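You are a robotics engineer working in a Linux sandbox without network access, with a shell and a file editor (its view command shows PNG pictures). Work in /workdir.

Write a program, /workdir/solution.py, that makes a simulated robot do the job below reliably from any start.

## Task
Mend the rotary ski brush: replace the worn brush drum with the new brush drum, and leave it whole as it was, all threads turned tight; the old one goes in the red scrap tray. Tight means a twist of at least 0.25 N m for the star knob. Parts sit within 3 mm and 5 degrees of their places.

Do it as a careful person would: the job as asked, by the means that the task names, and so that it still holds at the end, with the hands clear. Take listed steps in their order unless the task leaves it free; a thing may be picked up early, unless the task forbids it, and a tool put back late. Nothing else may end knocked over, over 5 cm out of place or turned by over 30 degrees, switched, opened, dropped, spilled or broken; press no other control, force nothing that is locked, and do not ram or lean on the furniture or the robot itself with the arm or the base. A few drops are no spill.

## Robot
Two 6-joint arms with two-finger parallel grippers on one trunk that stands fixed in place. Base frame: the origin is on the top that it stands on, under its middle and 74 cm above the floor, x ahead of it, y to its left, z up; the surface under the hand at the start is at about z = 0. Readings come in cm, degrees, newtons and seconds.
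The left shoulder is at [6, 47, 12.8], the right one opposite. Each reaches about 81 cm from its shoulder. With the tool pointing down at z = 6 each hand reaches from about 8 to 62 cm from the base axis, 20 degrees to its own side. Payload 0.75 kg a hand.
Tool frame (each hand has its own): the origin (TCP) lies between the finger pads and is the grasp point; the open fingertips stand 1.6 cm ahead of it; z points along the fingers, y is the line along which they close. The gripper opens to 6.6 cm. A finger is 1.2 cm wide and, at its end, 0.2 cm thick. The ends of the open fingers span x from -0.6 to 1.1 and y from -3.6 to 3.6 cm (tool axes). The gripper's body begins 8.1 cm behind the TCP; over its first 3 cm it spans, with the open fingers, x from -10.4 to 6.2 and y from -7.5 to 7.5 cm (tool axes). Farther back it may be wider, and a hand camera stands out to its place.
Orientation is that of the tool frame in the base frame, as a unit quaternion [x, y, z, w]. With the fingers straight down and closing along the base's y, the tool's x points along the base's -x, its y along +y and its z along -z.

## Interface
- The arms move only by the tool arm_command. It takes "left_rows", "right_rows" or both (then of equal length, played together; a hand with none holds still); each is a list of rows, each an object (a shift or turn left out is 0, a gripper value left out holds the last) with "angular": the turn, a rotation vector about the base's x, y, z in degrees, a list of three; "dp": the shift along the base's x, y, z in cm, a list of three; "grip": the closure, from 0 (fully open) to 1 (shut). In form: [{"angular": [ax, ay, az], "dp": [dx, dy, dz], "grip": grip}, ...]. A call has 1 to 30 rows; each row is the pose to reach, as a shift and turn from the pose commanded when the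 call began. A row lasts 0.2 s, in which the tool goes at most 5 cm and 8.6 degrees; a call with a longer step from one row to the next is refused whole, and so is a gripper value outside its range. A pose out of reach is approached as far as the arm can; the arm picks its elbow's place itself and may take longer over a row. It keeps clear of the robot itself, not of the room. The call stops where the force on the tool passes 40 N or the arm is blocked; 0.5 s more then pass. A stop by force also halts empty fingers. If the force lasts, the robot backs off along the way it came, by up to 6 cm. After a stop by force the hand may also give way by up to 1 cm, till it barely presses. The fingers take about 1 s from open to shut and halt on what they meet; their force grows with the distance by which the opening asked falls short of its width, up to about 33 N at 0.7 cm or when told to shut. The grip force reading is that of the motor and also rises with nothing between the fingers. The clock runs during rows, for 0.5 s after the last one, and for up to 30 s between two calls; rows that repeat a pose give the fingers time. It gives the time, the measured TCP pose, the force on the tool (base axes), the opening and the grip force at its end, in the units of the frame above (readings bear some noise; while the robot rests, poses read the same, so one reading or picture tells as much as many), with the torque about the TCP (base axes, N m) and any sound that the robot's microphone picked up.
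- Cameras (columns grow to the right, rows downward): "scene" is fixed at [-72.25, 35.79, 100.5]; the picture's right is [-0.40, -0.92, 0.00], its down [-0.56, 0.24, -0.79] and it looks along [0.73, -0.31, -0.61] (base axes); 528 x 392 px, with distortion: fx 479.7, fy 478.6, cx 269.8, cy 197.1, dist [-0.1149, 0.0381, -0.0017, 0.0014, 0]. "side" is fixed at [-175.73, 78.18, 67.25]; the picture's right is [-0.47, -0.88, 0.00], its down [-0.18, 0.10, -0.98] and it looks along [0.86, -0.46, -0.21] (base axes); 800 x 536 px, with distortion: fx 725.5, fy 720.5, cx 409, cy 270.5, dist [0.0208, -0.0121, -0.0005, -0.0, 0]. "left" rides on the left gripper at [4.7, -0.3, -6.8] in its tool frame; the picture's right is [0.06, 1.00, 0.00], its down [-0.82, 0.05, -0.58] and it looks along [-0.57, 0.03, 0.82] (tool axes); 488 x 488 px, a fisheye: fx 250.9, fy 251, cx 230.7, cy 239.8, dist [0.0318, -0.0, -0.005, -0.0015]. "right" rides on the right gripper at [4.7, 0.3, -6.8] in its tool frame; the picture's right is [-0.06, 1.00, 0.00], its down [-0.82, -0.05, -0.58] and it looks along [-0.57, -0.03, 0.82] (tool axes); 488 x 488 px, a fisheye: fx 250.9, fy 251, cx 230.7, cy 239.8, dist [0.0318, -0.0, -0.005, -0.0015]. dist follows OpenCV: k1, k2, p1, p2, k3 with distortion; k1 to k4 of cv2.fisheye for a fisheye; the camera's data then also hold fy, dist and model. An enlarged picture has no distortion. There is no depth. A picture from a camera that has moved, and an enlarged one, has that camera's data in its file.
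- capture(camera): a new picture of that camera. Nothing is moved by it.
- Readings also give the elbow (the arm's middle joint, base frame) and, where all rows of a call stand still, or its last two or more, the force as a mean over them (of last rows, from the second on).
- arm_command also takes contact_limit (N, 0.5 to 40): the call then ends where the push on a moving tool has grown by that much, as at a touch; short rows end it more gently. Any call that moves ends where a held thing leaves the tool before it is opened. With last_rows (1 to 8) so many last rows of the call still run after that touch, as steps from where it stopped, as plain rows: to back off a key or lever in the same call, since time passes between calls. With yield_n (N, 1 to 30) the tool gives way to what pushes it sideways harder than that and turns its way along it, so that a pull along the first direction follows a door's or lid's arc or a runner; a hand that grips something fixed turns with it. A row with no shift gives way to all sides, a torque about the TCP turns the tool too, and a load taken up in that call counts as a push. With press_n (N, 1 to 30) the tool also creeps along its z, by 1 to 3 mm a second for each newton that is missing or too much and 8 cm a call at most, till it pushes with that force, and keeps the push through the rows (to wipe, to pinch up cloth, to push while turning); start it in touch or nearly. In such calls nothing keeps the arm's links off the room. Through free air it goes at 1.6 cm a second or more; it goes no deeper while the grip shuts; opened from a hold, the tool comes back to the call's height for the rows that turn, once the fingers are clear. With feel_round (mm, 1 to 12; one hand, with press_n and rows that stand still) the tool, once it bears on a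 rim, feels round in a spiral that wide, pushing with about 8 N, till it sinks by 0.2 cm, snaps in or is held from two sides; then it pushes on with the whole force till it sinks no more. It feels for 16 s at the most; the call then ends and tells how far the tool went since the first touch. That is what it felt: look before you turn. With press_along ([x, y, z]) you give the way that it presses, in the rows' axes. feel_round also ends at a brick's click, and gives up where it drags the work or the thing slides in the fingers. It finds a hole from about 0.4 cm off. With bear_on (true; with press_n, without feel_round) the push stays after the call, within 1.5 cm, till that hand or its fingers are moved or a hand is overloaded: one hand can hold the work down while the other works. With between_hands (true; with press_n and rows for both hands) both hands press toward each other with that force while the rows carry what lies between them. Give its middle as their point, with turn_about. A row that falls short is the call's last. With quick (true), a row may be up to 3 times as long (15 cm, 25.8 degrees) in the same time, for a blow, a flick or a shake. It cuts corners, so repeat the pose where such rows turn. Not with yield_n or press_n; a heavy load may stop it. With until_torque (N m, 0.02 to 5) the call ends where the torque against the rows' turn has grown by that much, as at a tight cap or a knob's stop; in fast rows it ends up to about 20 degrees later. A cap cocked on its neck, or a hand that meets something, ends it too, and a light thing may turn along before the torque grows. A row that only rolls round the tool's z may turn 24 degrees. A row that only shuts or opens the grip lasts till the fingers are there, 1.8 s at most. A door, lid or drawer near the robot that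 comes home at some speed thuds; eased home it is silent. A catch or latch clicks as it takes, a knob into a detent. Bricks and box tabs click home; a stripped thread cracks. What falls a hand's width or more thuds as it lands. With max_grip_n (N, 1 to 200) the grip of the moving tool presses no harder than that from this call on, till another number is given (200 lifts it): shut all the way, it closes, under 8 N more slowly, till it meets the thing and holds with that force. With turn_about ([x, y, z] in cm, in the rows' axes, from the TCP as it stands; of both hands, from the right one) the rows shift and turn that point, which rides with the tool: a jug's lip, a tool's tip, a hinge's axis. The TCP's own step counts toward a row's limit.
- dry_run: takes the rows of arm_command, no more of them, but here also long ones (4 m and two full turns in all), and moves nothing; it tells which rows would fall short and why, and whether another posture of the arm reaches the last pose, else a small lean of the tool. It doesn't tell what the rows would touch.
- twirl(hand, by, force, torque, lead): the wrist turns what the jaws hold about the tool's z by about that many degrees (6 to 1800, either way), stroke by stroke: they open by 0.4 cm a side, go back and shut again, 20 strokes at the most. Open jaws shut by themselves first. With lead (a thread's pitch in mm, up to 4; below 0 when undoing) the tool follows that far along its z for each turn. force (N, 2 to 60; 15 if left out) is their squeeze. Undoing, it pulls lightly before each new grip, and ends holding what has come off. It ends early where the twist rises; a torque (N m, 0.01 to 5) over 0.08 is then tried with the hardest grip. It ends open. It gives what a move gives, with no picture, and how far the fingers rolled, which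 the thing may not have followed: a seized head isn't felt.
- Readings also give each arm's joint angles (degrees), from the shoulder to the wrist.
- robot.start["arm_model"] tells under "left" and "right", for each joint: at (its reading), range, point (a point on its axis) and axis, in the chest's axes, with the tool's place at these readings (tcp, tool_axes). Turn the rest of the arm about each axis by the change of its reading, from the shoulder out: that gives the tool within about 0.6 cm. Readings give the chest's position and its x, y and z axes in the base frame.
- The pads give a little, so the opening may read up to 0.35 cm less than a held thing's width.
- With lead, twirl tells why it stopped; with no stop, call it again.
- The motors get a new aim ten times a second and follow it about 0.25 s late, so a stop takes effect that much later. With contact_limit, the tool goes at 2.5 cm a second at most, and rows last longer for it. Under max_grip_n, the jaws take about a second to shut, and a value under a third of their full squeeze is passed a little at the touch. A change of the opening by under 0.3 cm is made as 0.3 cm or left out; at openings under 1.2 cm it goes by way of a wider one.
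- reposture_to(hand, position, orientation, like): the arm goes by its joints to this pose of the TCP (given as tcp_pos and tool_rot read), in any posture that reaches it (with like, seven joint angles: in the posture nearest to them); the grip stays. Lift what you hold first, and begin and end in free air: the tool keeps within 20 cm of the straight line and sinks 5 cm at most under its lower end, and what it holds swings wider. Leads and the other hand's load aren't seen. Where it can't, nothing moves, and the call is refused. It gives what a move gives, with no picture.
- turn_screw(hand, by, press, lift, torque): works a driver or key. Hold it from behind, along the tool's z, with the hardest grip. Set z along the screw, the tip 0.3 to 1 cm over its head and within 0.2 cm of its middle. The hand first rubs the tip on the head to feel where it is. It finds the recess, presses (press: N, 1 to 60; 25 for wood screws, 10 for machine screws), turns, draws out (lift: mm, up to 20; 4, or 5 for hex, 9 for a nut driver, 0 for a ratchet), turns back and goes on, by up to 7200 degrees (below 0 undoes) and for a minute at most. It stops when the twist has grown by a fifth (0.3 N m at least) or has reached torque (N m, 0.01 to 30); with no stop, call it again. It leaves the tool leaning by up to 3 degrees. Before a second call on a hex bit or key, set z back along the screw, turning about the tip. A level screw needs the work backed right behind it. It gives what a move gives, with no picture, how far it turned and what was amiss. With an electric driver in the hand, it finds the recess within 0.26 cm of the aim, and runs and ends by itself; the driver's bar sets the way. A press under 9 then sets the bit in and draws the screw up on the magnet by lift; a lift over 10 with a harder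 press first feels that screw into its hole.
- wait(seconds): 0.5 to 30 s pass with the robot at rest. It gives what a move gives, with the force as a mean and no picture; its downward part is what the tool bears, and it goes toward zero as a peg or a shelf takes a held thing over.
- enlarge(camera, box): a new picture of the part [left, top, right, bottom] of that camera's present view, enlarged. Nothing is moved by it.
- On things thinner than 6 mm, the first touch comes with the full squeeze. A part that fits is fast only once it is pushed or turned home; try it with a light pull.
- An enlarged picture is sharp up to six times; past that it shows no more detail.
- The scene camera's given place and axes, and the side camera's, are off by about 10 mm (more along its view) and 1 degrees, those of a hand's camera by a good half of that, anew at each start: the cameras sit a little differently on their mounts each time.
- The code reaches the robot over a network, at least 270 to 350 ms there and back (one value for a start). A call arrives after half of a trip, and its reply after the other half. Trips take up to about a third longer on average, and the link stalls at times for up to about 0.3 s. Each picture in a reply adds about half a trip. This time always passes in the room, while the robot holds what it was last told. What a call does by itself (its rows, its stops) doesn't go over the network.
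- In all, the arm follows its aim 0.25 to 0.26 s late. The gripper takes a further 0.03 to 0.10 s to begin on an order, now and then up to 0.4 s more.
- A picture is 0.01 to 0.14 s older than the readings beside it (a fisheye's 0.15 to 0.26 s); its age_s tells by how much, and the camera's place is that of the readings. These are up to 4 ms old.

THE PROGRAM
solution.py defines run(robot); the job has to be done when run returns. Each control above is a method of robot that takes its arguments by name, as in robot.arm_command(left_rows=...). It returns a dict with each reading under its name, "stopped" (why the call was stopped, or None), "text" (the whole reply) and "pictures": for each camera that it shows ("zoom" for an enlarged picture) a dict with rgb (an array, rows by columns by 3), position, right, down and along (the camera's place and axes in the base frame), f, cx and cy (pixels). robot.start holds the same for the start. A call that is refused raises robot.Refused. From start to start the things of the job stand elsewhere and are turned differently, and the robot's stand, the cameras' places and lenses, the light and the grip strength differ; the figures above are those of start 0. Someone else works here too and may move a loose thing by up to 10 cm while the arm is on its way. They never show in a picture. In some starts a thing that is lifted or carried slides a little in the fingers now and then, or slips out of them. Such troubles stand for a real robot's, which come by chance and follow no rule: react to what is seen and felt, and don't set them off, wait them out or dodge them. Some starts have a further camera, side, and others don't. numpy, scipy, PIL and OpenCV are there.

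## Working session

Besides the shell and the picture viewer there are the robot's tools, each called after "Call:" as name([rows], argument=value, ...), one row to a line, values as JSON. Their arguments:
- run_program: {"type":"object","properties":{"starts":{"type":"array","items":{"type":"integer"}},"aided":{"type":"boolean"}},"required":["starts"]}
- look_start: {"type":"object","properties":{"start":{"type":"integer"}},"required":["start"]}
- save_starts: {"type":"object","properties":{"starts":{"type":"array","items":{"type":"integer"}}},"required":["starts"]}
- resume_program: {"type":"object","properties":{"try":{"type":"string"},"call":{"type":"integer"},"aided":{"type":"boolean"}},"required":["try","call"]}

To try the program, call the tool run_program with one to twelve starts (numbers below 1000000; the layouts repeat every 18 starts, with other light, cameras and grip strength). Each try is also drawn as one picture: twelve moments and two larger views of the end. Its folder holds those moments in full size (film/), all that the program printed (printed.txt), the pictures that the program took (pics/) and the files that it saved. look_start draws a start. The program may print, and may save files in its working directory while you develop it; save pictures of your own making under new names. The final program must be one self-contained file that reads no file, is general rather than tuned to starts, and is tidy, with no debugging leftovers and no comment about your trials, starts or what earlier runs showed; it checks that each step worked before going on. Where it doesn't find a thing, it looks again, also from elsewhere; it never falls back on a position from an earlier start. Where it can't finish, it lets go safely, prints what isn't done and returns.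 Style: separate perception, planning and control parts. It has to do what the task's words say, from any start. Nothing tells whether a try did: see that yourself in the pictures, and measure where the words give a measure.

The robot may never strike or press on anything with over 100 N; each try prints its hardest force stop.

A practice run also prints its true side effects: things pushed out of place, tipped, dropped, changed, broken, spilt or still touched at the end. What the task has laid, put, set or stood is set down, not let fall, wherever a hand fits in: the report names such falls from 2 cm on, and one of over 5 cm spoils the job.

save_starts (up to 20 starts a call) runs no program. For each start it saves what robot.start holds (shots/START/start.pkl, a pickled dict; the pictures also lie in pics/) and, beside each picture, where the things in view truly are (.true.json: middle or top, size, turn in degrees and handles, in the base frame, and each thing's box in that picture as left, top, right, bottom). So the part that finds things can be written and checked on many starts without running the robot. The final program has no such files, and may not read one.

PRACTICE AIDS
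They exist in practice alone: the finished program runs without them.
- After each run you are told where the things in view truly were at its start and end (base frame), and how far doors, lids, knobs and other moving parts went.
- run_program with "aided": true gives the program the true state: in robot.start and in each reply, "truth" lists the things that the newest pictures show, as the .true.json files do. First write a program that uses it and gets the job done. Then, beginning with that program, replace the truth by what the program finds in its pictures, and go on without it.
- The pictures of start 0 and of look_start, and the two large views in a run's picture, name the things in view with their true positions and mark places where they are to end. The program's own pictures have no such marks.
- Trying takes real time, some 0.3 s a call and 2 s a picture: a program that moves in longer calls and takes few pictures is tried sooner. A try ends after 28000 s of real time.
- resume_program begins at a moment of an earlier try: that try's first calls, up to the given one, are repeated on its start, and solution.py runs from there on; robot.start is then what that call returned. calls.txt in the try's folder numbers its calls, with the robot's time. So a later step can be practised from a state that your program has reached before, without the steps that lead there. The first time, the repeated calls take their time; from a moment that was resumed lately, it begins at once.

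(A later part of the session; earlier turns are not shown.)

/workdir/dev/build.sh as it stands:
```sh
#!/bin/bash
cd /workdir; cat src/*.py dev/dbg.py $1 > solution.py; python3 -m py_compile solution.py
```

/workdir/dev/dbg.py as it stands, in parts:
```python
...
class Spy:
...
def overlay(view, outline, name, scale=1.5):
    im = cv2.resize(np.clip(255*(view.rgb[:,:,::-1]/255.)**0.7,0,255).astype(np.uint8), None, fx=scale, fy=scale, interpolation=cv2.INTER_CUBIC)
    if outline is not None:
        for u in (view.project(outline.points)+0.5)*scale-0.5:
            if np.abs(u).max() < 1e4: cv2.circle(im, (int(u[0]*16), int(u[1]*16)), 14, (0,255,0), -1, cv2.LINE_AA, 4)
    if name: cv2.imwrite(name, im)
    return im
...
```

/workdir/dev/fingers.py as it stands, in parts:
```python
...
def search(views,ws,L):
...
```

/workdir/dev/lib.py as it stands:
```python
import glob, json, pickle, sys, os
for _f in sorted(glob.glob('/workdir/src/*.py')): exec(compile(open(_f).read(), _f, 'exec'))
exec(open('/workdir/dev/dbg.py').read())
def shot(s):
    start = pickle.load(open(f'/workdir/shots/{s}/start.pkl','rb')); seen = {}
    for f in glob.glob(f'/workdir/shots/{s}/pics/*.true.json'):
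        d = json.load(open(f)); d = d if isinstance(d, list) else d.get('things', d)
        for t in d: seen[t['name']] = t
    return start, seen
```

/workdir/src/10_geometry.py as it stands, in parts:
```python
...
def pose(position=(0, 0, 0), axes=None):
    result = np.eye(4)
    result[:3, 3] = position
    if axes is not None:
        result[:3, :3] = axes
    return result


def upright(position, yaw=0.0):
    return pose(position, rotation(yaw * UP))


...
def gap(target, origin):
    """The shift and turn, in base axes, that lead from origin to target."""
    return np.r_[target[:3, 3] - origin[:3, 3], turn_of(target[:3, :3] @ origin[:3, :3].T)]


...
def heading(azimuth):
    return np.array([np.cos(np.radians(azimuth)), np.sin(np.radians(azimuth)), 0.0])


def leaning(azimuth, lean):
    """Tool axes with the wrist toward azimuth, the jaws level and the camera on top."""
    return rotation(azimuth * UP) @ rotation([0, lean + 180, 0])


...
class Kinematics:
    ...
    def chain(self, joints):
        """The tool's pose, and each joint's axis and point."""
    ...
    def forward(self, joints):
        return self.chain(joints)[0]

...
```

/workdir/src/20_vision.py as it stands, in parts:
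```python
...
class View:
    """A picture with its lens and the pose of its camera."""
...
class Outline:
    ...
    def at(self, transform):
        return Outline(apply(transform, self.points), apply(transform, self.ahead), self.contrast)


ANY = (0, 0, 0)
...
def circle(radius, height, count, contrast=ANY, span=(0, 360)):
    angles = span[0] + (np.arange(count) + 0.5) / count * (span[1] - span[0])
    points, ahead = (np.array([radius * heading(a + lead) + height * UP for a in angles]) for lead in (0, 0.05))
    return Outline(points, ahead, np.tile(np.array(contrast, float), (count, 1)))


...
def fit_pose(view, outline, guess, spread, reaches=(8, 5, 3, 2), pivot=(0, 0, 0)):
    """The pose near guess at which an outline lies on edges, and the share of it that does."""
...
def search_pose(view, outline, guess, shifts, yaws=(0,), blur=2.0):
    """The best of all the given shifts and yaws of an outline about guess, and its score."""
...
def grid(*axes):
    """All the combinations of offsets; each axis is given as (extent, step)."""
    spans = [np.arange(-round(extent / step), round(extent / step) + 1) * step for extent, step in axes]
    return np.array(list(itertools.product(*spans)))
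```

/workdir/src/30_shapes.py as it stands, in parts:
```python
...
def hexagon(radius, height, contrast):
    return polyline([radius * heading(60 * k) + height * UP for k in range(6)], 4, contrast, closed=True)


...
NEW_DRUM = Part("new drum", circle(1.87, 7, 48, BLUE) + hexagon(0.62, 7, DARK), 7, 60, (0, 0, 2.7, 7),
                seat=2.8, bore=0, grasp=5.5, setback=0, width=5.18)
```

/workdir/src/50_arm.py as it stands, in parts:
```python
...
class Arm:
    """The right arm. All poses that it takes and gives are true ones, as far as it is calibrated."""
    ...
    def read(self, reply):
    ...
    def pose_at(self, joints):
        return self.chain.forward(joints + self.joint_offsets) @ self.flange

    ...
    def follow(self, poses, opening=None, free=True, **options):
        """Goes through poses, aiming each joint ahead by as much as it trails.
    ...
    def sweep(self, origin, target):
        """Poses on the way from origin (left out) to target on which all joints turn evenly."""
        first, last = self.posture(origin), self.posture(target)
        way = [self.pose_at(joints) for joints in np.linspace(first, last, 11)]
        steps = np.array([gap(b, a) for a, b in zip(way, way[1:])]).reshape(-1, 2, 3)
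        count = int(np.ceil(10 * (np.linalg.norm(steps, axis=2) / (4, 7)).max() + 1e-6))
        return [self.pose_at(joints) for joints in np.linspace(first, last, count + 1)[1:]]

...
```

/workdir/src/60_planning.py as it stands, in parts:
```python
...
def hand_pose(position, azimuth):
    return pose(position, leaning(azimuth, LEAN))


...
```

Call:
run_program(starts=[18,20,22,24,25,30,34,35], aided=true)

```text
start 18: the program ran to its end; ended at 72 s after 42 calls; force stops 0; side effects: none; picture: runs/024_start18/film.png
truly, at the start (base frame, cm): new brush drum middle [12.2, 0.0, 3.5], turned -148.0 degrees; clamp disc middle [3.5, -16.3, 10.4], turned -45.0 degrees; dust guard middle [4.4, -15.4, 7.8], turned -45.0 degrees; star knob middle [3.5, -16.3, 13.5], turned -45.0 degrees; worn brush drum middle [3.5, -16.3, 6.3], turned -45.0 degrees; scrap top [31.1, -26.8, 0.4], turned 177.0 degrees; red scrap tray middle [31.1, -26.8, 1.5], turned 177.0 degrees
truly, at the end (base frame, cm): new brush drum middle [12.2, 0.0, 3.5], turned -148.0 degrees; clamp disc middle [3.5, -16.3, 10.4], turned -45.0 degrees; dust guard middle [4.4, -15.4, 7.8], turned -45.0 degrees; star knob middle [3.5, -16.3, 13.5], turned -45.0 degrees; worn brush drum middle [3.5, -16.3, 6.3], turned -45.0 degrees; scrap top [31.1, -26.8, 0.4], turned 177.0 degrees; red scrap tray middle [31.1, -26.8, 1.5], turned 177.0 degrees; leaflet middle [45.2, -7.3, 13.3], turned -51.0 degrees; brush stand middle [3.5, -16.3, 6.6], turned -45.0 degrees
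calib 7 stand [  4.12 -16.59  -0.02] [  3.5 -16.3   0. ] -46.1 off [ 0.    0.7   0.04 -3.31 -0.03  1.45] res [0.05 0.06 0.03 0.18 0.19 0.26]
drum az -50 0.99 1.0 [-0.14 -0.34 -0.24 -0.01 -0.   -0.06]
at [-0.14 -0.08 -0.01] [12.2, 0.0, 3.5]
lift 40.3 w 5.24 slide [ 0.04 -0.03  0.02] 0 2.6
carry 44.2 w 5.24 slide [-0.1  -0.02 -0.01] 0 16.4
back 48.9 w 5.24 slide [-0.06 -0.03 -0.02] 0 3.3
lift 54.7 w 5.24 slide [0.03 0.08 0.03] 0 2.7
carry 58.5 w 5.24 slide [-0.05  0.01 -0.01] 1 16.5
back 63.0 w 5.24 slide [-0.07  0.02  0.01] 0 3.0
tray moved [0. 0. 0.] sag [-0.08 -0.95 -0.39  0.56  0.07 -0.39]

start 20: the program ran to its end; ended at 79 s after 42 calls; force stops 0; side effects: none; picture: runs/024_start20/film.png
truly, at the start (base frame, cm): new brush drum middle [49.7, -30.4, 3.5], turned 180.0 degrees; clamp disc middle [10.6, -16.3, 10.4], turned -45.0 degrees; dust guard middle [11.5, -15.4, 7.8], turned -45.0 degrees; star knob middle [10.6, -16.3, 13.5], turned -45.0 degrees; worn brush drum middle [10.6, -16.3, 6.3], turned -45.0 degrees; scrap top [34.3, -25.2, 0.4], turned 67.0 degrees; red scrap tray middle [34.3, -25.2, 1.5], turned 67.0 degrees; leaflet middle [56.9, -8.5, 13.3], turned -54.0 degrees
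truly, at the end (base frame, cm): new brush drum middle [49.8, -30.4, 3.5], turned 179.0 degrees; clamp disc middle [10.6, -16.3, 10.4], turned -45.0 degrees; dust guard middle [11.5, -15.4, 7.8], turned -45.0 degrees; star knob middle [10.6, -16.3, 13.5], turned -45.0 degrees; worn brush drum middle [10.6, -16.3, 6.3], turned -45.0 degrees; scrap top [34.3, -25.2, 0.4], turned 67.0 degrees; red scrap tray middle [34.3, -25.2, 1.5], turned 67.0 degrees; leaflet middle [56.9, -8.5, 13.3], turned -54.0 degrees; brush stand middle [10.6, -16.3, 6.6], turned -45.0 degrees
calib 7 stand [ 10.41 -16.51   0.05] [ 10.6 -16.3   0. ] -45.6 off [ 0.    0.15 -0.08 -1.42  1.49 -0.5 ] res [0.08 0.04 0.03 0.1  0.14 0.13]
drum az -80 1.0 0.99 [-0.31 -0.69 -0.11 -0.   -0.   -1.12]
at [-0.1   0.04 -0.06] [49.7, -30.4, 3.5]
lift 41.6 w 5.24 slide [ 0.05 -0.03  0.03] 1 2.5
carry 46.8 w 5.24 slide [-0.44 -0.17 -0.35] 1 16.7
back 52.5 w 5.24 slide [-0.14 -0.08  0.37] 2 2.6
lift 59.1 w 5.24 slide [-0.03 -0.    0.02] 1 2.2
carry 64.4 w 5.24 slide [-0.47 -0.09 -0.25] 1 16.5
back 70.3 w 5.24 slide [ 0.03  0.01 -0.07] 0 2.7
tray moved [0. 0. 0.] sag [ 0.1  -0.66 -0.54  0.5  -0.19 -0.33]

start 22: the program ran to its end; ended at 71 s after 42 calls; force stops 0; side effects: none; picture: runs/024_start22/film.png
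truly, at the start (base frame, cm): new brush drum middle [17.5, -20.1, 3.5], turned 9.0 degrees; clamp disc middle [3.5, -16.3, 10.4], turned -45.0 degrees; dust guard middle [4.4, -15.4, 7.8], turned -45.0 degrees; star knob middle [3.5, -16.3, 13.5], turned -45.0 degrees; worn brush drum middle [3.5, -16.3, 6.3], turned -45.0 degrees; scrap top [52.3, -27.9, 0.4], turned 60.0 degrees; red scrap tray middle [52.3, -27.9, 1.5], turned 60.0 degrees; leaflet middle [32.8, 7.0, 13.3], turned -36.0 degrees; brush stand middle [3.5, -16.3, 6.6], turned -45.0 degrees
truly, at the end (base frame, cm): new brush drum middle [17.5, -19.9, 3.5], turned 10.0 degrees; clamp disc middle [3.5, -16.3, 10.4], turned -45.0 degrees; dust guard middle [4.4, -15.4, 7.8], turned -45.0 degrees; star knob middle [3.5, -16.3, 13.5], turned -45.0 degrees; worn brush drum middle [3.5, -16.3, 6.3], turned -45.0 degrees; scrap top [52.3, -27.9, 0.4], turned 60.0 degrees; red scrap tray middle [52.3, -27.9, 1.5], turned 60.0 degrees; leaflet middle [32.8, 7.0, 13.3], turned -36.0 degrees
calib 6 stand [  5.27 -16.54   0.06] [  3.5 -16.3   0. ] -45.6 off [ 0.    0.85 -0.28 -2.22 -4.05 -0.03] res [0.07 0.1  0.06 0.22 0.24 0.24]
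drum az -10 0.99 0.97 [ 0.14  0.33 -0.14 -0.    0.    3.4 ]
at [0.01 0.18 0.04] [17.5, -20.1, 3.5]
lift 39.2 w 5.24 slide [-0.03  0.05  0.03] 1 2.7
carry 42.6 w 5.24 slide [-0.37  0.72  0.66] 0 15.7
back 46.8 w 5.24 slide [-0.31  0.12  0.58] 0 2.3
lift 52.5 w 5.24 slide [ 0.07  0.03 -0.03] 0 2.9
carry 55.9 w 5.24 slide [-0.02  0.6   0.13] 0 16.3
back 60.1 w 5.24 slide [ 0.04 -0.01  0.02] 0 3.2
tray moved [0. 0. 0.] sag [ 0.15 -0.96 -0.53  0.03  0.16  0.3 ]

start 24: the program ran to its end; ended at 84 s after 42 calls; force stops 0; side effects: none; picture: runs/024_start24/film.png
truly, at the start (base frame, cm): new brush drum middle [55.6, -25.6, 3.5], turned 0.0 degrees; clamp disc middle [10.6, -16.3, 10.4], turned -45.0 degrees; dust guard middle [11.5, -15.4, 7.8], turned -45.0 degrees; star knob middle [10.6, -16.3, 13.5], turned -45.0 degrees; worn brush drum middle [10.6, -16.3, 6.3], turned -45.0 degrees; scrap top [39.5, -21.8, 0.4], turned -160.0 degrees; red scrap tray middle [39.5, -21.8, 1.5], turned -160.0 degrees; brush stand middle [10.6, -16.3, 6.6], turned -45.0 degrees
truly, at the end (base frame, cm): new brush drum middle [56.3, -25.0, 3.5], turned -1.0 degrees; clamp disc middle [10.6, -16.3, 10.4], turned -45.0 degrees; dust guard middle [11.5, -15.4, 7.8], turned -45.0 degrees; star knob middle [10.6, -16.3, 13.5], turned -45.0 degrees; worn brush drum middle [10.6, -16.3, 6.3], turned -45.0 degrees; scrap top [39.5, -21.8, 0.4], turned -160.0 degrees; red scrap tray middle [39.5, -21.8, 1.5], turned -160.0 degrees; leaflet middle [52.3, -0.1, 13.3], turned -44.0 degrees; brush stand middle [10.6, -16.3, 6.6], turned -45.0 degrees
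calib 7 stand [ 11.01 -16.22   0.07] [ 10.6 -16.3   0. ] -44.8 off [ 0.    0.66 -0.8   0.93 -0.72  0.75] res [0.11 0.07 0.04 0.75 1.47 0.23]
drum az -140 0.99 1.0 [ 0.29  0.88 -0.14 -0.    0.    1.17]
at [0.17 0.22 0.1 ] [55.6, -25.6, 3.5]
lift 42.5 w 5.21 slide [-0.04  0.01 -0.06] 1 2.4
carry 49.0 w 5.21 slide [ 0.39 -0.61  0.83] 3 16.0
back 56.4 w 5.21 slide [-0.11  0.06  0.38] 8 2.3
lift 62.1 w 5.25 slide [-0.06 -0.04 -0.02] 1 2.3
carry 68.7 w 5.25 slide [ 0.37 -0.69  0.89] 1 16.1
back 75.9 w 5.25 slide [-0.18  0.05  0.3 ] 2 2.7
tray moved [0. 0. 0.] sag [-0.03 -1.29 -0.47 -0.04  0.11  0.19]

start 25: the program ran to its end; ended at 42 s after 30 calls; force stops 0; side effects: sb drum is still touched; picture: runs/024_start25/film.png
truly, at the start (base frame, cm): new brush drum middle [15.4, -35.8, 3.5], turned 41.0 degrees; clamp disc middle [10.6, -16.3, 10.4], turned -45.0 degrees; dust guard middle [11.5, -15.4, 7.8], turned -45.0 degrees; star knob middle [10.6, -16.3, 13.5], turned -45.0 degrees; worn brush drum middle [10.6, -16.3, 6.3], turned -45.0 degrees; scrap top [33.3, -10.6, 0.4], turned -18.0 degrees; red scrap tray middle [33.3, -10.6, 1.5], turned -18.0 degrees; brush stand middle [10.6, -16.3, 6.6], turned -45.0 degrees
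truly, at the end (base frame, cm): new brush drum middle [15.4, -35.8, 3.5], turned 41.0 degrees; clamp disc middle [10.6, -16.3, 10.4], turned -45.0 degrees; dust guard middle [11.5, -15.4, 7.8], turned -45.0 degrees; star knob middle [10.6, -16.3, 13.5], turned -45.0 degrees; worn brush drum middle [10.6, -16.3, 6.3], turned -45.0 degrees; scrap top [33.3, -10.6, 0.4], turned -18.0 degrees; brush stand middle [10.6, -16.3, 6.6], turned -45.0 degrees; red scrap tray middle [33.3, -10.6, 1.5], turned -18.0 degrees
calib 7 stand [ 10.39 -15.92   0.06] [ 10.6 -16.3   0. ] -44.7 off [ 0.   -0.03 -0.1   2.73 -0.63 -0.63] res [0.02 0.04 0.06 0.13 0.14 0.17]
drum az 20 1.0 0.93 [ 0.21  0.36  0.03 -0.   -0.   -0.44]
   >> 25 ["right hand out of reach, approached as far as the arm can: row 1 (row 1: the arm would meet the robot's body; short by 1.4 cm and 0.0 degrees)"]
at [ 0.08 -0.03  3.29] [15.4, -35.8, 3.5]
lift 38.7 w 0.0 slide [ 0.05 -0.07 -0.46] 0 0.0
LOST {'name': 'new brush drum', 'centre': [15.4, -35.8, 3.5], 'size': [5.4, 5.3, 7.0], 'yaw': 41.0, 'tilt': 0, 'foot_top_z': [0.0, 7.0]}

start 30: the program ran to its end; ended at 70 s after 42 calls; force stops 0; side effects: none; picture: runs/024_start30/film.png
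truly, at the start (base frame, cm): new brush drum middle [28.7, -13.3, 3.5], turned 94.0 degrees; clamp disc middle [10.6, -16.3, 10.4], turned -45.0 degrees; dust guard middle [11.5, -15.4, 7.8], turned -45.0 degrees; star knob middle [10.6, -16.3, 13.5], turned -45.0 degrees; worn brush drum middle [10.6, -16.3, 6.3], turned -45.0 degrees; scrap top [33.2, -28.0, 0.4], turned -155.0 degrees; red scrap tray middle [33.2, -28.0, 1.5], turned -155.0 degrees; brush stand middle [10.6, -16.3, 6.6], turned -45.0 degrees
truly, at the end (base frame, cm): new brush drum middle [28.7, -13.2, 3.5], turned 94.0 degrees; clamp disc middle [10.6, -16.3, 10.4], turned -45.0 degrees; dust guard middle [11.5, -15.4, 7.8], turned -45.0 degrees; star knob middle [10.6, -16.3, 13.5], turned -45.0 degrees; worn brush drum middle [10.6, -16.3, 6.3], turned -45.0 degrees; scrap top [33.2, -28.0, 0.4], turned -155.0 degrees; red scrap tray middle [33.2, -28.0, 1.5], turned -155.0 degrees; brush stand middle [10.6, -16.3, 6.6], turned -45.0 degrees; leaflet middle [48.9, 0.4, 13.3], turned -47.0 degrees
calib 7 stand [ 11.04 -16.76  -0.05] [ 10.6 -16.3   0. ] -46.4 off [ 0.    0.47  0.36 -3.93  0.49 -0.68] res [0.07 0.11 0.02 0.24 0.33 0.13]
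drum az -30 0.99 1.0 [-0.21 -0.52 -0.17 -0.   -0.   -0.41]
at [-0.04 -0.03 -0.13] [28.7, -13.3, 3.5]
lift 39.1 w 5.24 slide [0.1  0.   0.02] 1 2.6
carry 42.7 w 5.24 slide [-0.01 -0.15  0.19] 0 16.6
back 46.7 w 5.24 slide [ 0.11 -0.01  0.03] 0 3.1
lift 52.4 w 5.24 slide [ 0.01  0.   -0.03] 0 2.7
carry 56.0 w 5.24 slide [-0.05 -0.1   0.02] 0 16.5
back 60.0 w 5.24 slide [-0.01 -0.05 -0.04] 0 3.2
tray moved [0. 0. 0.] sag [ 0.05 -0.94 -0.56  0.35 -0.   -0.09]

start 34: the program ran to its end; ended at 43 s after 30 calls; force stops 0; side effects: sb drum is still touched; picture: runs/024_start34/film.png
truly, at the start (base frame, cm): new brush drum middle [6.1, -32.8, 3.5], turned -57.0 degrees; clamp disc middle [7.1, -12.7, 10.4], turned -45.0 degrees; dust guard middle [7.9, -11.9, 7.8], turned -45.0 degrees; star knob middle [7.1, -12.7, 13.5], turned -45.0 degrees; worn brush drum middle [7.1, -12.7, 6.3], turned -45.0 degrees; scrap top [26.9, -20.0, 0.4], turned -141.0 degrees; red scrap tray middle [26.9, -20.0, 1.5], turned -141.0 degrees
truly, at the end (base frame, cm): new brush drum middle [6.0, -32.8, 3.5], turned -57.0 degrees; clamp disc middle [7.1, -12.7, 10.4], turned -45.0 degrees; dust guard middle [7.9, -11.9, 7.8], turned -45.0 degrees; star knob middle [7.1, -12.7, 13.5], turned -45.0 degrees; worn brush drum middle [7.1, -12.7, 6.3], turned -45.0 degrees; scrap top [26.9, -20.0, 0.4], turned -141.0 degrees; brush stand middle [7.1, -12.7, 6.6], turned -45.0 degrees; red scrap tray middle [26.9, -20.0, 1.5], turned -141.0 degrees
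calib 7 stand [  7.06 -12.85   0.09] [  7.1 -12.7   0. ] -45.3 off [ 0.   -0.22 -0.02  0.39  0.   -0.46] res [0.02 0.04 0.05 0.19 0.14 0.18]
drum az 30 0.99 1.0 [ 0.04 -0.12  0.08  0.    0.   -0.84]
   >> 24 ["right hand out of reach, approached as far as the arm can: row 2 (row 2: the arm would meet the robot's body; short by 1.6 cm and 0.0 degrees)"]
   >> 25 ["right hand out of reach, approached as far as the arm can: row 1 (row 1: the arm would meet the robot's body; short by 2.5 cm and 1.0 degrees)"]
at [0.13 0.11 4.57] [6.1, -32.8, 3.5]
lift 40.4 w 0.0 slide [ 0.79  0.11 -1.36] 1 0.0
LOST {'name': 'new brush drum', 'centre': [6.0, -32.8, 3.5], 'size': [5.4, 5.3, 7.0], 'yaw': -57.0, 'tilt': 1, 'foot_top_z': [0.0, 7.1]}

start 35: the program ran to its end; ended at 81 s after 42 calls; force stops 0; side effects: none; picture: runs/024_start35/film.png
truly, at the start (base frame, cm): new brush drum middle [27.2, -15.3, 3.5], turned 5.0 degrees; clamp disc middle [10.6, -16.3, 10.4], turned -45.0 degrees; dust guard middle [11.5, -15.4, 7.8], turned -45.0 degrees; star knob middle [10.6, -16.3, 13.5], turned -45.0 degrees; worn brush drum middle [10.6, -16.3, 6.3], turned -45.0 degrees; scrap top [27.0, -37.8, 0.4], turned 24.0 degrees; red scrap tray middle [27.0, -37.8, 1.5], turned 24.0 degrees; brush stand middle [10.6, -16.3, 6.6], turned -45.0 degrees
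truly, at the end (base frame, cm): new brush drum middle [27.2, -15.3, 3.5], turned 6.0 degrees; clamp disc middle [10.6, -16.3, 10.4], turned -45.0 degrees; dust guard middle [11.5, -15.4, 7.8], turned -45.0 degrees; star knob middle [10.6, -16.3, 13.5], turned -45.0 degrees; worn brush drum middle [10.6, -16.3, 6.3], turned -45.0 degrees; scrap top [27.0, -37.8, 0.4], turned 24.0 degrees; red scrap tray middle [27.0, -37.8, 1.5], turned 24.0 degrees; brush stand middle [10.6, -16.3, 6.6], turned -45.0 degrees; leaflet middle [34.1, 1.6, 13.3], turned -41.0 degrees
calib 7 stand [ 10.09 -16.57   0.02] [ 10.6 -16.3   0. ] -46.1 off [ 0.    0.1   0.22 -2.02  2.46  1.17] res [0.06 0.05 0.05 0.35 0.24 0.12]
drum az -110 0.99 1.0 [-0.05 -0.92 -0.17 -0.01  0.   -1.97]
at [0.06 0.11 0.01] [27.2, -15.3, 3.5]
lift 41.4 w 5.24 slide [ 0.08 -0.04 -0.08] 0 2.9
carry 47.6 w 5.24 slide [-0.65  0.63 -0.59] 3 16.1
back 54.3 w 5.24 slide [ 0.11  0.01 -0.03] 1 3.1
lift 60.4 w 5.24 slide [0.07 0.01 0.05] 0 2.9
carry 66.4 w 5.24 slide [-0.61  0.58 -0.55] 3 16.0
back 73.0 w 5.24 slide [ 0.09  0.02 -0.02] 1 3.3
tray moved [0. 0. 0.] sag [ 0.06 -0.67 -0.72 -1.15  0.01  1.38]
```

```bash
cd /workdir
cat > dev/e21.py <<'EOF'
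import re
def run(robot):
    robot = Spy(robot); arm = Arm(robot); out = []
    arm.follow(arm.sweep(arm.pose, hand_pose((25,-30,20), -40)))
    origin = arm.chain.forward(arm.aim)
    for lean in (42, 25):
      for z in (5.5, 1.6):
        for beta in (50, 90, 0):
            for rho in (14, 16, 19):
                if z < 2 and (lean < 40 or beta == 0): continue
                P = np.r_[arm.shoulder[:2], z] + rho*heading(beta); azs = beta + np.arange(-170, -9, 10)
                poses = [pose(P + [0,0,12], leaning(azs[0], lean))] + [pose(P, leaning(a, lean)) for a in azs]
                rows = [{'dp': g[:3].tolist(), 'angular': g[3:].tolist()} for g in (gap(p, origin) for p in poses)]
                try: r = robot.r.dry_run(right_rows=rows)
                except robot.Refused as e: print('refused', e); continue
                out.append((lean, z, beta, rho, r['text']))
    pickle.dump(out, open('out.pkl', 'wb')); print(out[0]); print({k: v for k, v in r.items() if k != 'text'})
EOF
dev/build.sh dev/e21.py
```

```text
(no output)
```

Call:
run_program(starts=[34], aided=true)

```text
start 34: the program ran to its end; ended at 12 s after 25 calls; force stops 0; side effects: none; picture: runs/025_start34/film.png
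truly, at the start (base frame, cm): new brush drum middle [6.1, -32.8, 3.5], turned -57.0 degrees; clamp disc middle [7.1, -12.7, 10.4], turned -45.0 degrees; dust guard middle [7.9, -11.9, 7.8], turned -45.0 degrees; star knob middle [7.1, -12.7, 13.5], turned -45.0 degrees; worn brush drum middle [7.1, -12.7, 6.3], turned -45.0 degrees; scrap top [26.9, -20.0, 0.4], turned -141.0 degrees; red scrap tray middle [26.9, -20.0, 1.5], turned -141.0 degrees
truly, at the end (base frame, cm): new brush drum middle [6.1, -32.8, 3.5], turned -57.0 degrees; clamp disc middle [7.1, -12.7, 10.4], turned -45.0 degrees; dust guard middle [7.9, -11.9, 7.8], turned -45.0 degrees; star knob middle [7.1, -12.7, 13.5], turned -45.0 degrees; worn brush drum middle [7.1, -12.7, 6.3], turned -45.0 degrees; scrap top [26.9, -20.0, 0.4], turned -141.0 degrees; red scrap tray middle [26.9, -20.0, 1.5], turned -141.0 degrees; brush stand middle [7.1, -12.7, 6.6], turned -45.0 degrees; leaflet middle [49.2, -1.3, 13.3], turned -57.0 degrees
(42, 5.5, 50, 14, "right hand would fall short: row 2, 3, 4, 5, 6, 7, 8, 9, 10, 11, 12, 13, 14, 15, 16, 17, 18 (row 2: the arm would meet the robot's body; short by 10.0 cm and 0.0 degrees; another posture of the arm reaches the last pose)")
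{'stopped': None, 'right hand would fall short': "row 2, 3, 4 (row 2: the arm would meet the robot's body; short by 1.8 cm and 0.0 degrees; another posture of the arm reaches the last pose)", 'truth': [{'name': 'new brush drum', 'centre': [6.1, -32.8, 3.5], 'size': [5.4, 5.3, 7.0], 'yaw': -57.0, 'tilt': 0, 'foot_top_z': [0.0, 7.0]}, {'name': 'clamp disc', 'centre': [7.1, -12.7, 10.4], 'size': [4.4, 4.4, 1.2], 'yaw': -45.0, 'tilt': 0, 'foot_top_z': [9.8, 11.0]}, {'name': 'dust guard', 'centre': [7.9, -11.9, 7.8], 'size': [7.8, 5.4, 9.2], 'yaw': -45.0, 'tilt': 0, 'foot_top_z': [3.2, 12.4]}, {'name': 'star knob', 'centre': [7.1, -12.7, 13.5], 'size': [4.2, 3.6, 2.3], 'yaw': -45.0, 'tilt': 0, 'foot_top_z': [12.4, 14.7]}, {'name': 'worn brush drum', 'centre': [7.1, -12.7, 6.3], 'size': [5.4, 5.3, 7.0], 'yaw': -45.0, 'tilt': 0, 'foot_top_z': [2.8, 9.8]}, {'name': 'scrap', 'top': [26.9, -20.0, 0.4], 'size': [13.4, 11.4], 'yaw': -141.0}, {'name': 'red scrap tray', 'centre': [26.9, -20.0, 1.5], 'size': [14.0, 12.0, 3.0], 'yaw': -141.0, 'tilt': 0, 'foot_top_z': [0.0, 3.0]}, {'name': 'brush stand', 'centre': [7.1, -12.7, 6.6], 'size': [14.0, 11.0, 13.2], 'yaw': -45.0, 'tilt': 0, 'foot_top_z': [0.0, 13.2]}, {'name': 'leaflet', 'centre': [49.2, -1.3, 13.3], 'size': [42.0, 19.3, 26.5], 'yaw': -57.0, 'tilt': 0, 'foot_top_z': [0.0, 26.5]}], 'pictures': {}}
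```

```bash
cd /workdir; python3 - <<'EOF'
import pickle,re
print(' '*22, ''.join(f'{a:5d}' for a in range(-170,-9,10)))
for lean,z,beta,rho,t in pickle.load(open('runs/025_start34/out.pkl','rb')):
    m = re.search(r'row ([\d, ]+) \(', t); bad = set(map(int, m.group(1).split(','))) if m else set()
    print(f'{lean} z{z} b{beta:3d} r{rho}'.ljust(22), ''.join('    x' if k in bad else '    .' for k in range(2,19)), t[t.find('(row'):][:80] if m else t[:50])
EOF
```

```text
                        -170 -160 -150 -140 -130 -120 -110 -100  -90  -80  -70  -60  -50  -40  -30  -20  -10
42 z5.5 b 50 r14           x    x    x    x    x    x    x    x    x    x    x    x    x    x    x    x    x (row 2: the arm would meet the robot's body; short by 10.0 cm and 0.0 degrees; a
42 z5.5 b 50 r16           x    x    x    x    x    x    x    x    x    x    x    x    x    x    x    x    x (row 2: the arm would meet the robot's body; short by 9.4 cm and 0.0 degrees; an
42 z5.5 b 50 r19           x    x    x    x    x    x    x    x    x    x    x    .    .    .    .    .    . (row 2: the arm would meet the robot's body; short by 6.6 cm and 0.0 degrees; an
42 z5.5 b 90 r14           x    x    x    x    x    x    x    x    x    x    x    x    x    x    x    x    x (row 2: the arm would meet the robot's body; short by 9.9 cm and 0.0 degrees; no
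42 z5.5 b 90 r16           x    x    x    x    x    x    x    x    x    x    x    x    x    x    x    x    x (row 2: the arm would meet the robot's body; short by 9.4 cm and 0.0 degrees; no
42 z5.5 b 90 r19           x    x    x    x    x    x    x    x    x    x    x    .    .    .    .    x    x (row 2: the arm would meet the robot's body; short by 6.6 cm and 0.0 degrees; no
42 z5.5 b  0 r14           x    x    x    x    x    x    x    x    x    x    x    x    x    x    x    x    x (row 1: the arm would meet the robot's body; short by 0.8 cm and 6.0 degrees; an
42 z5.5 b  0 r16           x    x    x    x    x    x    x    x    x    x    x    x    x    x    x    x    x (row 2: the arm would meet the robot's body; short by 9.2 cm and 0.0 degrees; an
42 z5.5 b  0 r19           x    x    x    x    x    x    x    x    x    x    x    .    .    .    .    .    . (row 2: the arm would meet the robot's body; short by 6.6 cm and 0.0 degrees; an
42 z1.6 b 50 r14           x    x    x    x    x    x    x    x    x    x    x    x    x    x    x    x    x (row 1: the arm would meet the robot's body; short by 1.0 cm and 6.0 degrees; an
42 z1.6 b 50 r16           x    x    x    x    x    x    x    x    x    x    x    x    x    x    x    x    x (row 1: the arm would meet the robot's body; short by 0.6 cm and 4.0 degrees; an
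42 z1.6 b 50 r19           x    x    x    x    x    x    x    x    x    x    x    x    x    x    x    x    x (row 2: the arm would meet the robot's body; short by 10.6 cm and 0.0 degrees; a
42 z1.6 b 90 r14           x    x    x    x    x    x    x    x    x    x    x    x    x    x    x    x    x (row 1: the arm would meet the robot's body; short by 1.4 cm and 3.0 degrees; no
42 z1.6 b 90 r16           x    x    x    x    x    x    x    x    x    x    x    x    x    x    x    x    x (row 1: the arm would meet the robot's body; short by 1.0 cm and 2.0 degrees; no
42 z1.6 b 90 r19           x    x    x    x    x    x    x    x    x    x    x    x    x    x    x    x    x (row 2: the arm would meet the robot's body; short by 10.5 cm and 0.0 degrees; n
25 z5.5 b 50 r14           x    x    x    x    x    x    x    x    x    x    x    x    x    x    x    x    x (row 2: the arm would meet the robot's body; short by 7.2 cm and 0.0 degrees; an
25 z5.5 b 50 r16           x    x    x    x    x    x    x    x    x    x    x    x    x    x    x    x    x (row 2: the arm would meet the robot's body; short by 5.4 cm and 0.0 degrees; an
25 z5.5 b 50 r19           x    x    x    .    .    .    .    .    .    .    .    .    .    .    .    .    . (row 2: the arm would meet the robot's body; short by 1.9 cm and 0.0 degrees; an
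25 z5.5 b 90 r14           x    x    x    x    x    x    x    x    x    x    x    x    x    x    x    x    x (row 2: the arm would meet the robot's body; short by 7.2 cm and 0.0 degrees; no
25 z5.5 b 90 r16           x    x    x    x    x    x    x    x    x    x    x    x    x    x    x    x    x (row 2: the arm would meet the robot's body; short by 10.3 cm and 0.0 degrees; n
25 z5.5 b 90 r19           x    x    .    .    .    .    .    .    .    .    .    .    .    x    x    x    x (row 1: the arm would meet the robot's body; short by 0.7 cm and 2.0 degrees; no
25 z5.5 b  0 r14           x    x    x    x    x    x    x    x    x    x    x    x    x    x    x    x    x (row 2: the arm would meet the robot's body; short by 7.1 cm and 0.0 degrees; an
25 z5.5 b  0 r16           x    x    x    x    x    x    x    x    x    x    x    x    x    x    x    x    x (row 2: the arm would meet the robot's body; short by 5.2 cm and 0.0 degrees; an
25 z5.5 b  0 r19           x    x    x    .    .    .    .    .    .    .    .    .    .    .    .    .    . (row 2: the arm would meet the robot's body; short by 1.8 cm and 0.0 degrees; an
```

```bash
cd /workdir; cat > dev/e21.py <<'EOF'
import re
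def run(robot):
    robot = Spy(robot); arm = Arm(robot); out = []
    arm.follow(arm.sweep(arm.pose, hand_pose((25,-30,20), -40)))
    origin = arm.chain.forward(arm.aim)
    for beta, z in ((45, 5.5), (45, 7.5), (45, 1.6), (90, 5.5), (45, 14)):
        for lean in (0, 15, 30, 42, 52, 62):
            line_ = f'b{beta} z{z} l{lean}:'
            for rel in (-150, -120, -90, -70, -50, -30, -10, 10, 40):
                poses = [pose(np.r_[arm.shoulder[:2], zz] + rho*heading(beta), leaning(beta+rel, lean)) for rho, zz in ((28, 15), (24, z), (8, z))]
                rows = [{'dp': g[:3].tolist(), 'angular': g[3:].tolist()} for g in (gap(p, origin) for p in poses)]
                try: t = robot.r.dry_run(right_rows=rows)['text']
                except robot.Refused as e: t = 'refused'
                m = re.search(r'\(row (\d+): (.*?); short by ([\d.]+) cm and ([\d.]+)', t)
                line_ += '     ok ' if not m else f" {8+float(m.group(3)):5.1f}{'b' if 'body' in m.group(2) else 'j'}{' ' if m.group(1)=='3' else m.group(1)}"
                out.append(t)
            print(line_)
    pickle.dump(out, open('out.pkl', 'wb'))
EOF
dev/build.sh dev/e21.py
```

```text
(no output)
```

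Call:
run_program(starts=[34])

```text
start 34: the program ran to its end; ended at 104 s after 271 calls; force stops 0; side effects: none; picture: runs/026_start34/film.png
truly, at the start (base frame, cm): new brush drum middle [6.1, -32.8, 3.5], turned -57.0 degrees; clamp disc middle [7.1, -12.7, 10.4], turned -45.0 degrees; dust guard middle [7.9, -11.9, 7.8], turned -45.0 degrees; star knob middle [7.1, -12.7, 13.5], turned -45.0 degrees; worn brush drum middle [7.1, -12.7, 6.3], turned -45.0 degrees; scrap top [26.9, -20.0, 0.4], turned -141.0 degrees; red scrap tray middle [26.9, -20.0, 1.5], turned -141.0 degrees
truly, at the end (base frame, cm): new brush drum middle [6.1, -32.8, 3.5], turned -57.0 degrees; clamp disc middle [7.1, -12.7, 10.4], turned -45.0 degrees; dust guard middle [7.9, -11.9, 7.8], turned -45.0 degrees; star knob middle [7.1, -12.7, 13.5], turned -45.0 degrees; worn brush drum middle [7.1, -12.7, 6.3], turned -45.0 degrees; scrap top [26.9, -20.0, 0.4], turned -141.0 degrees; red scrap tray middle [26.9, -20.0, 1.5], turned -141.0 degrees; brush stand middle [7.1, -12.7, 6.6], turned -45.0 degrees; leaflet middle [49.2, -1.3, 13.3], turned -57.0 degrees
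 12.7b   15.4b 
b45 z5.5 l15:  15.8b   18.0b   17.3b   17.0b   16.2b   14.5b   13.2b   12.6b   14.5b 
b45 z5.5 l30:  22.4b   19.1b   17.1b   16.6b   15.5b   14.7b   13.6b   13.0b   14.9b 
b45 z5.5 l42:   9.3b2  19.6b   17.0b   16.3b   15.6b   14.9b   13.8b   13.1b   15.0b 
b45 z5.5 l52:   9.3b2  20.0b   17.0b   16.2b   15.6b   15.0b   13.9b   13.2b   15.0b 
b45 z5.5 l62:   8.7b2  22.0b   17.1b   15.9b   15.6b   15.0b   13.9b   13.2b   15.0b 
b45 z7.5 l0:  13.7b   15.9b   16.4b   16.4b   15.9b   14.6b   13.3b   12.5b   14.8b 
b45 z7.5 l15:  14.0b   16.4b   16.4b   16.3b   15.7b   14.5b   13.4b   12.6b   14.5b 
b45 z7.5 l30:  16.5b   17.1b   16.5b   16.1b   15.4b   14.8b   13.7b   13.0b   14.9b 
b45 z7.5 l42:  23.8b   18.3b   16.6b   15.9b   15.6b   14.9b   13.8b   13.1b   15.0b 
b45 z7.5 l52:   9.2b2  19.5b   16.7b   15.8b   15.7b   15.0b   13.9b   13.3b   15.0b 
b45 z7.5 l62:   8.8b2  19.9b   16.8b   15.8b   15.7b   15.0b   13.9b   13.3b   15.0b 
b45 z1.6 l0:  15.5b   18.0b   17.7b   18.1b   17.9b   16.4b   14.6b   13.8b   16.6b 
b45 z1.6 l15:  22.4b   19.7b   18.9b   17.8b   16.9b   14.9b   13.1b   12.2b   15.1b 
b45 z1.6 l30:   8.6b2  21.1b   18.8b   17.1b   15.6b   13.9b   12.5b   11.6b   14.0b 
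b45 z1.6 l42:   9.6b2  21.9b   18.5b   16.5b   15.1b   13.5b   12.1b   11.2b   13.5b 
b45 z1.6 l52:   8.7b2  22.0b   17.9b   16.2b   14.8b   13.2b   11.8b   11.0b   13.2b 
b45 z1.6 l62:   9.7b2  22.0b   17.3b   15.9b   14.5b   12.9b   11.5b   10.6b   12.9b 
b90 z5.5 l0:  12.3b1  12.2b1  12.0b1  11.9b1  11.9b1  11.9b1  11.9b1  11.9b1  12.0b1
b90 z5.5 l15:  10.1b1   9.1b1   8.9b1   9.4b1  10.1b1  10.8b1  11.6b1  12.4b1  13.4b1
b90 z5.5 l30:  22.3b   18.1b   16.4b   15.3b   14.4b    9.9b1  11.4b1  12.7b1  14.4b1
b90 z5.5 l42:   9.3b2  18.1b   16.1b   15.0b   14.6b    9.3b1  11.3b1  13.0b1  14.9b1
b90 z5.5 l52:   9.3b2  19.8b   15.8b   15.0b   14.6b    8.9b1  11.2b1  13.1b1  15.3b1
b90 z5.5 l62:   8.4b2  21.0b   16.5b   15.0b   14.6b    8.6b1  11.1b1  13.1b1  15.5b1
b45 z14 l0:     ok      ok      ok      ok      ok      ok      ok      ok      ok 
b45 z14 l15:     ok      ok      ok      ok      ok      ok      ok      ok      ok 
b45 z14 l30:  11.6b   10.1b    8.9b      ok      ok      ok      ok      ok      ok 
b45 z14 l42:  14.0b   11.5b    9.4b      ok      ok      ok      ok      ok      ok 
b45 z14 l52:  16.5b   12.5b    9.9b      ok      ok      ok      ok      ok      ok 
b45 z14 l62:  18.4b   13.6b   10.5b    9.0b      ok      ok      ok      ok      ok
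```

```bash
cd /workdir; cat runs/026_start34/printed.txt | sed 's/^\([^:]*\):/\1\t/' | head -12
```

```text
b45 z5.5 l0	  14.5b   17.1b   17.1b   17.4b   16.9b   15.3b   13.6b   12.7b   15.4b 
b45 z5.5 l15	  15.8b   18.0b   17.3b   17.0b   16.2b   14.5b   13.2b   12.6b   14.5b 
b45 z5.5 l30	  22.4b   19.1b   17.1b   16.6b   15.5b   14.7b   13.6b   13.0b   14.9b 
b45 z5.5 l42	   9.3b2  19.6b   17.0b   16.3b   15.6b   14.9b   13.8b   13.1b   15.0b 
b45 z5.5 l52	   9.3b2  20.0b   17.0b   16.2b   15.6b   15.0b   13.9b   13.2b   15.0b 
b45 z5.5 l62	   8.7b2  22.0b   17.1b   15.9b   15.6b   15.0b   13.9b   13.2b   15.0b 
b45 z7.5 l0	  13.7b   15.9b   16.4b   16.4b   15.9b   14.6b   13.3b   12.5b   14.8b 
b45 z7.5 l15	  14.0b   16.4b   16.4b   16.3b   15.7b   14.5b   13.4b   12.6b   14.5b 
b45 z7.5 l30	  16.5b   17.1b   16.5b   16.1b   15.4b   14.8b   13.7b   13.0b   14.9b 
b45 z7.5 l42	  23.8b   18.3b   16.6b   15.9b   15.6b   14.9b   13.8b   13.1b   15.0b 
b45 z7.5 l52	   9.2b2  19.5b   16.7b   15.8b   15.7b   15.0b   13.9b   13.3b   15.0b 
b45 z7.5 l62	   8.8b2  19.9b   16.8b   15.8b   15.7b   15.0b   13.9b   13.3b   15.0b 
```

```bash
cd /workdir
cat >> dev/lib.py <<'EOF'
class Stub: pass
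def load_run(path, s):
    views, log, truth0, cal = pickle.load(open(path + '/views.pkl', 'rb')); r = Stub(); r.start = shot(s % 18)[0]; arm = Arm(r)
    arm.joint_offsets, arm.flange, arm.mount = cal['off'], cal['flange'], cal['mount']; out = []
    for tag, pic, joints, truth in views:
        v = View(pic); v.joints = joints; v.tool = arm.pose_at(joints); v.camera = v.tool @ arm.mount; v.tag = tag; v.truth = {t['name']: t for t in truth}; out.append(v)
    return arm, out, log
EOF
cat > dev/t3.py <<'EOF'
exec(open('/workdir/dev/lib.py').read())
ims = []
for s in (18,20,22,24,30,35):
    arm, views, log = load_run(f'runs/024_start{s}', s)
    for v in views:
        if v.tag != 'held': continue
        g = upright(v.tool[:3,3] - [0,0,5.5]); o = NEW_DRUM.outline
        g, sc = search_pose(v, o, g, grid((.6,.05),(.6,.05),(1.0,.2)), np.arange(0,60,6), blur=3)
        T, q = fit_pose(v, o, g, (.5,.5,.5,10,10,10), (12,8,5,3,2), (0,0,7))
        print(s, round(sc,2), round(q,2), T[:3,3]-v.tool[:3,3], 'axis', np.degrees(T[:2,2]), 'truth tilt', v.truth['new brush drum']['tilt'], v.rgb.shape)
        ims.append(overlay(v, (o + circle(2.7,7,40) + hexagon(.62,0,ANY)).at(T), None, 0.6))
cv2.imwrite('tmp/m.png', np.vstack([np.hstack([cv2.resize(i,(400,400)) for i in ims[k:k+4]]) for k in (0,4,8)]))
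EOF
python3 dev/t3.py
```

```text
18 0.99 1.0 [ 0.08 -0.04 -5.58] axis [-0.58  0.43] truth tilt 0 (488, 488, 3)
18 0.99 1.0 [ 0.1  -0.08 -5.63] axis [-0.88  0.88] truth tilt 1 (488, 488, 3)
20 1.0 0.99 [ 0.15 -0.02 -5.41] axis [-0.85  0.45] truth tilt 1 (488, 488, 3)
20 1.0 1.0 [ 0.04  0.01 -5.79] axis [-1.06  0.42] truth tilt 1 (488, 488, 3)
22 0.99 0.94 [-0.11 -0.04 -6.34] axis [-0.12  0.61] truth tilt 0 (488, 488, 3)
22 0.99 0.94 [-0.13  0.   -5.66] axis [-0.32  0.36] truth tilt 0 (488, 488, 3)
24 1.0 0.94 [-0.16 -0.04 -5.8 ] axis [ 3.93 -0.17] truth tilt 3 (488, 488, 3)
24 1.0 0.94 [-0.57  0.11 -6.03] axis [0.51 0.22] truth tilt 1 (488, 488, 3)
30 0.99 1.0 [-0.04  0.   -5.55] axis [0.31 0.46] truth tilt 1 (488, 488, 3)
30 0.99 1.0 [-0.04  0.03 -5.58] axis [-0.11  0.3 ] truth tilt 0 (488, 488, 3)
35 1.0 0.99 [ 0.23 -0.27 -5.49] axis [-2.26  2.57] truth tilt 3 (488, 488, 3)
35 1.0 1.0 [ 0.24 -0.27 -5.52] axis [-2.22  2.46] truth tilt 3 (488, 488, 3)
```

View /workdir/tmp/m.png

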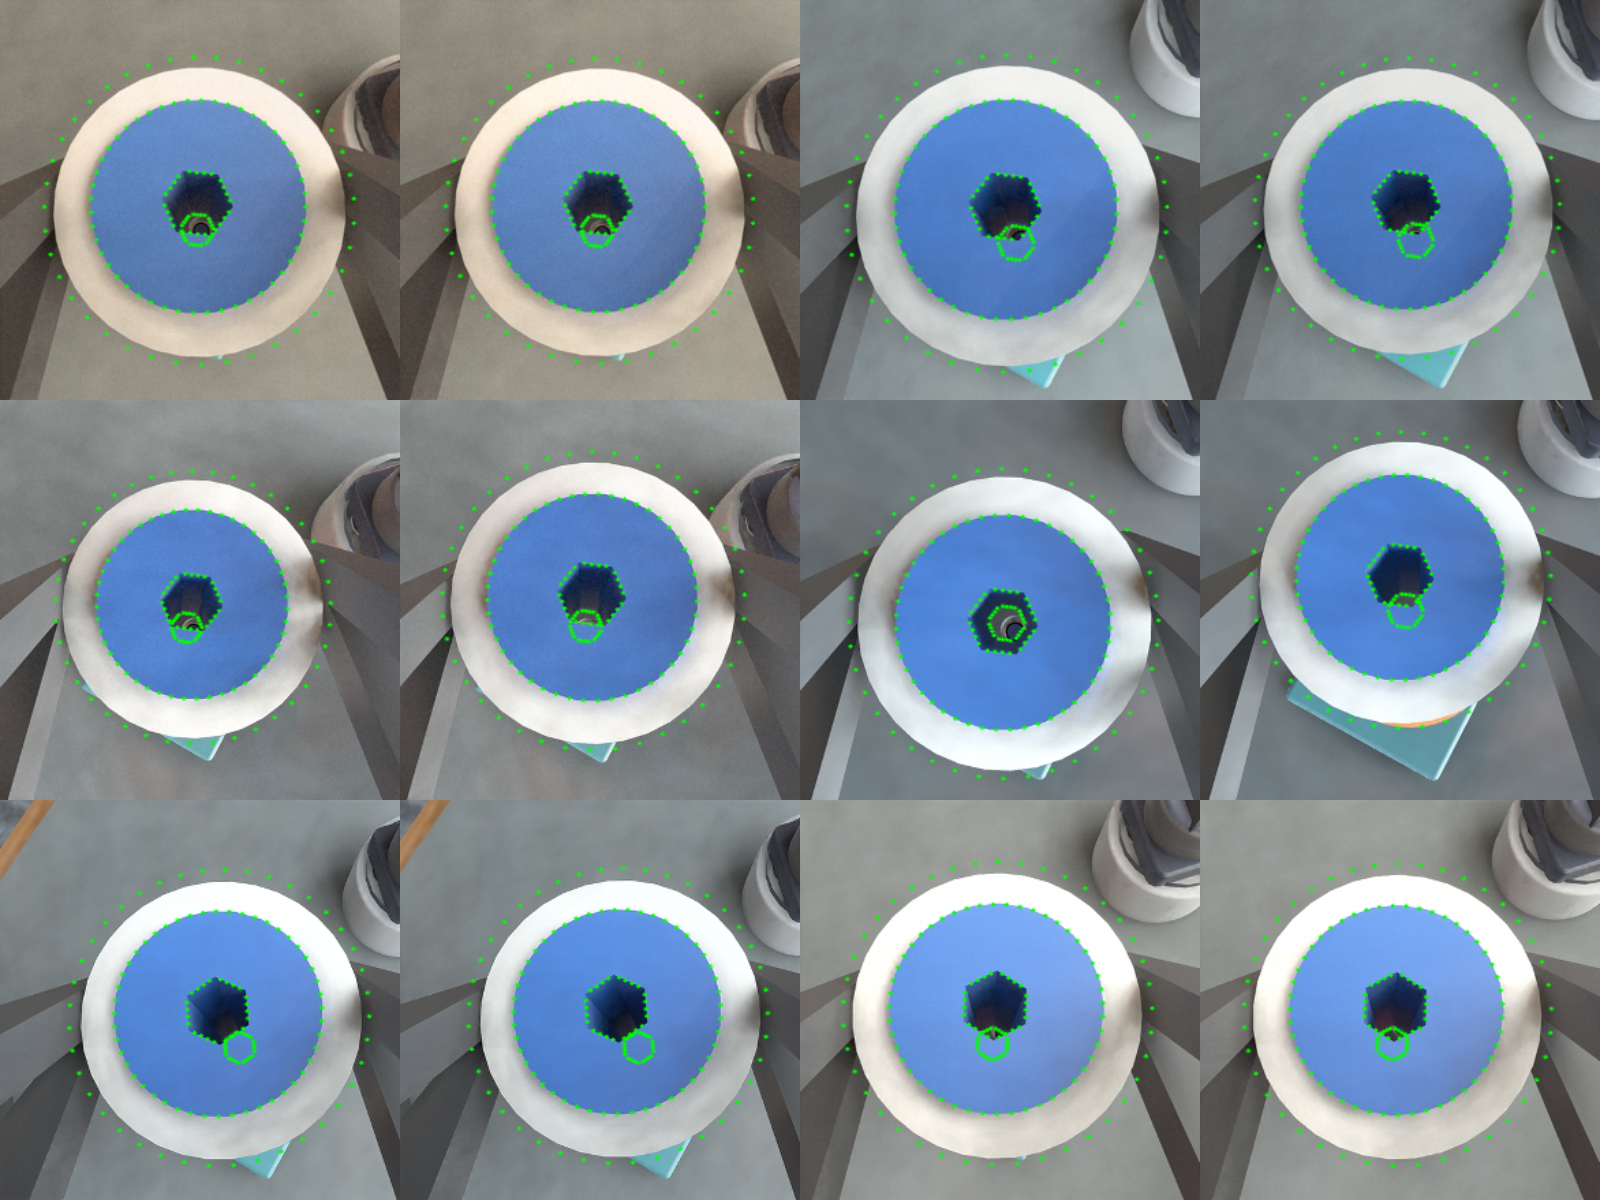

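```bash
cd /workdir; cat > dev/t4.py <<'EOF'
exec(open('/workdir/dev/lib.py').read())
rows = []
for s in (18,20,22,25,34):
    arm, views, log = load_run(f'runs/024_start{s}', s)
    rows.append(np.hstack([cv2.resize(v.rgb[:,:,::-1], (400,400), interpolation=cv2.INTER_AREA) for v in views[:4]]))
cv2.imwrite('tmp/m.png', np.vstack(rows))
EOF
python3 dev/t4.py
```

```text
(no output)
```

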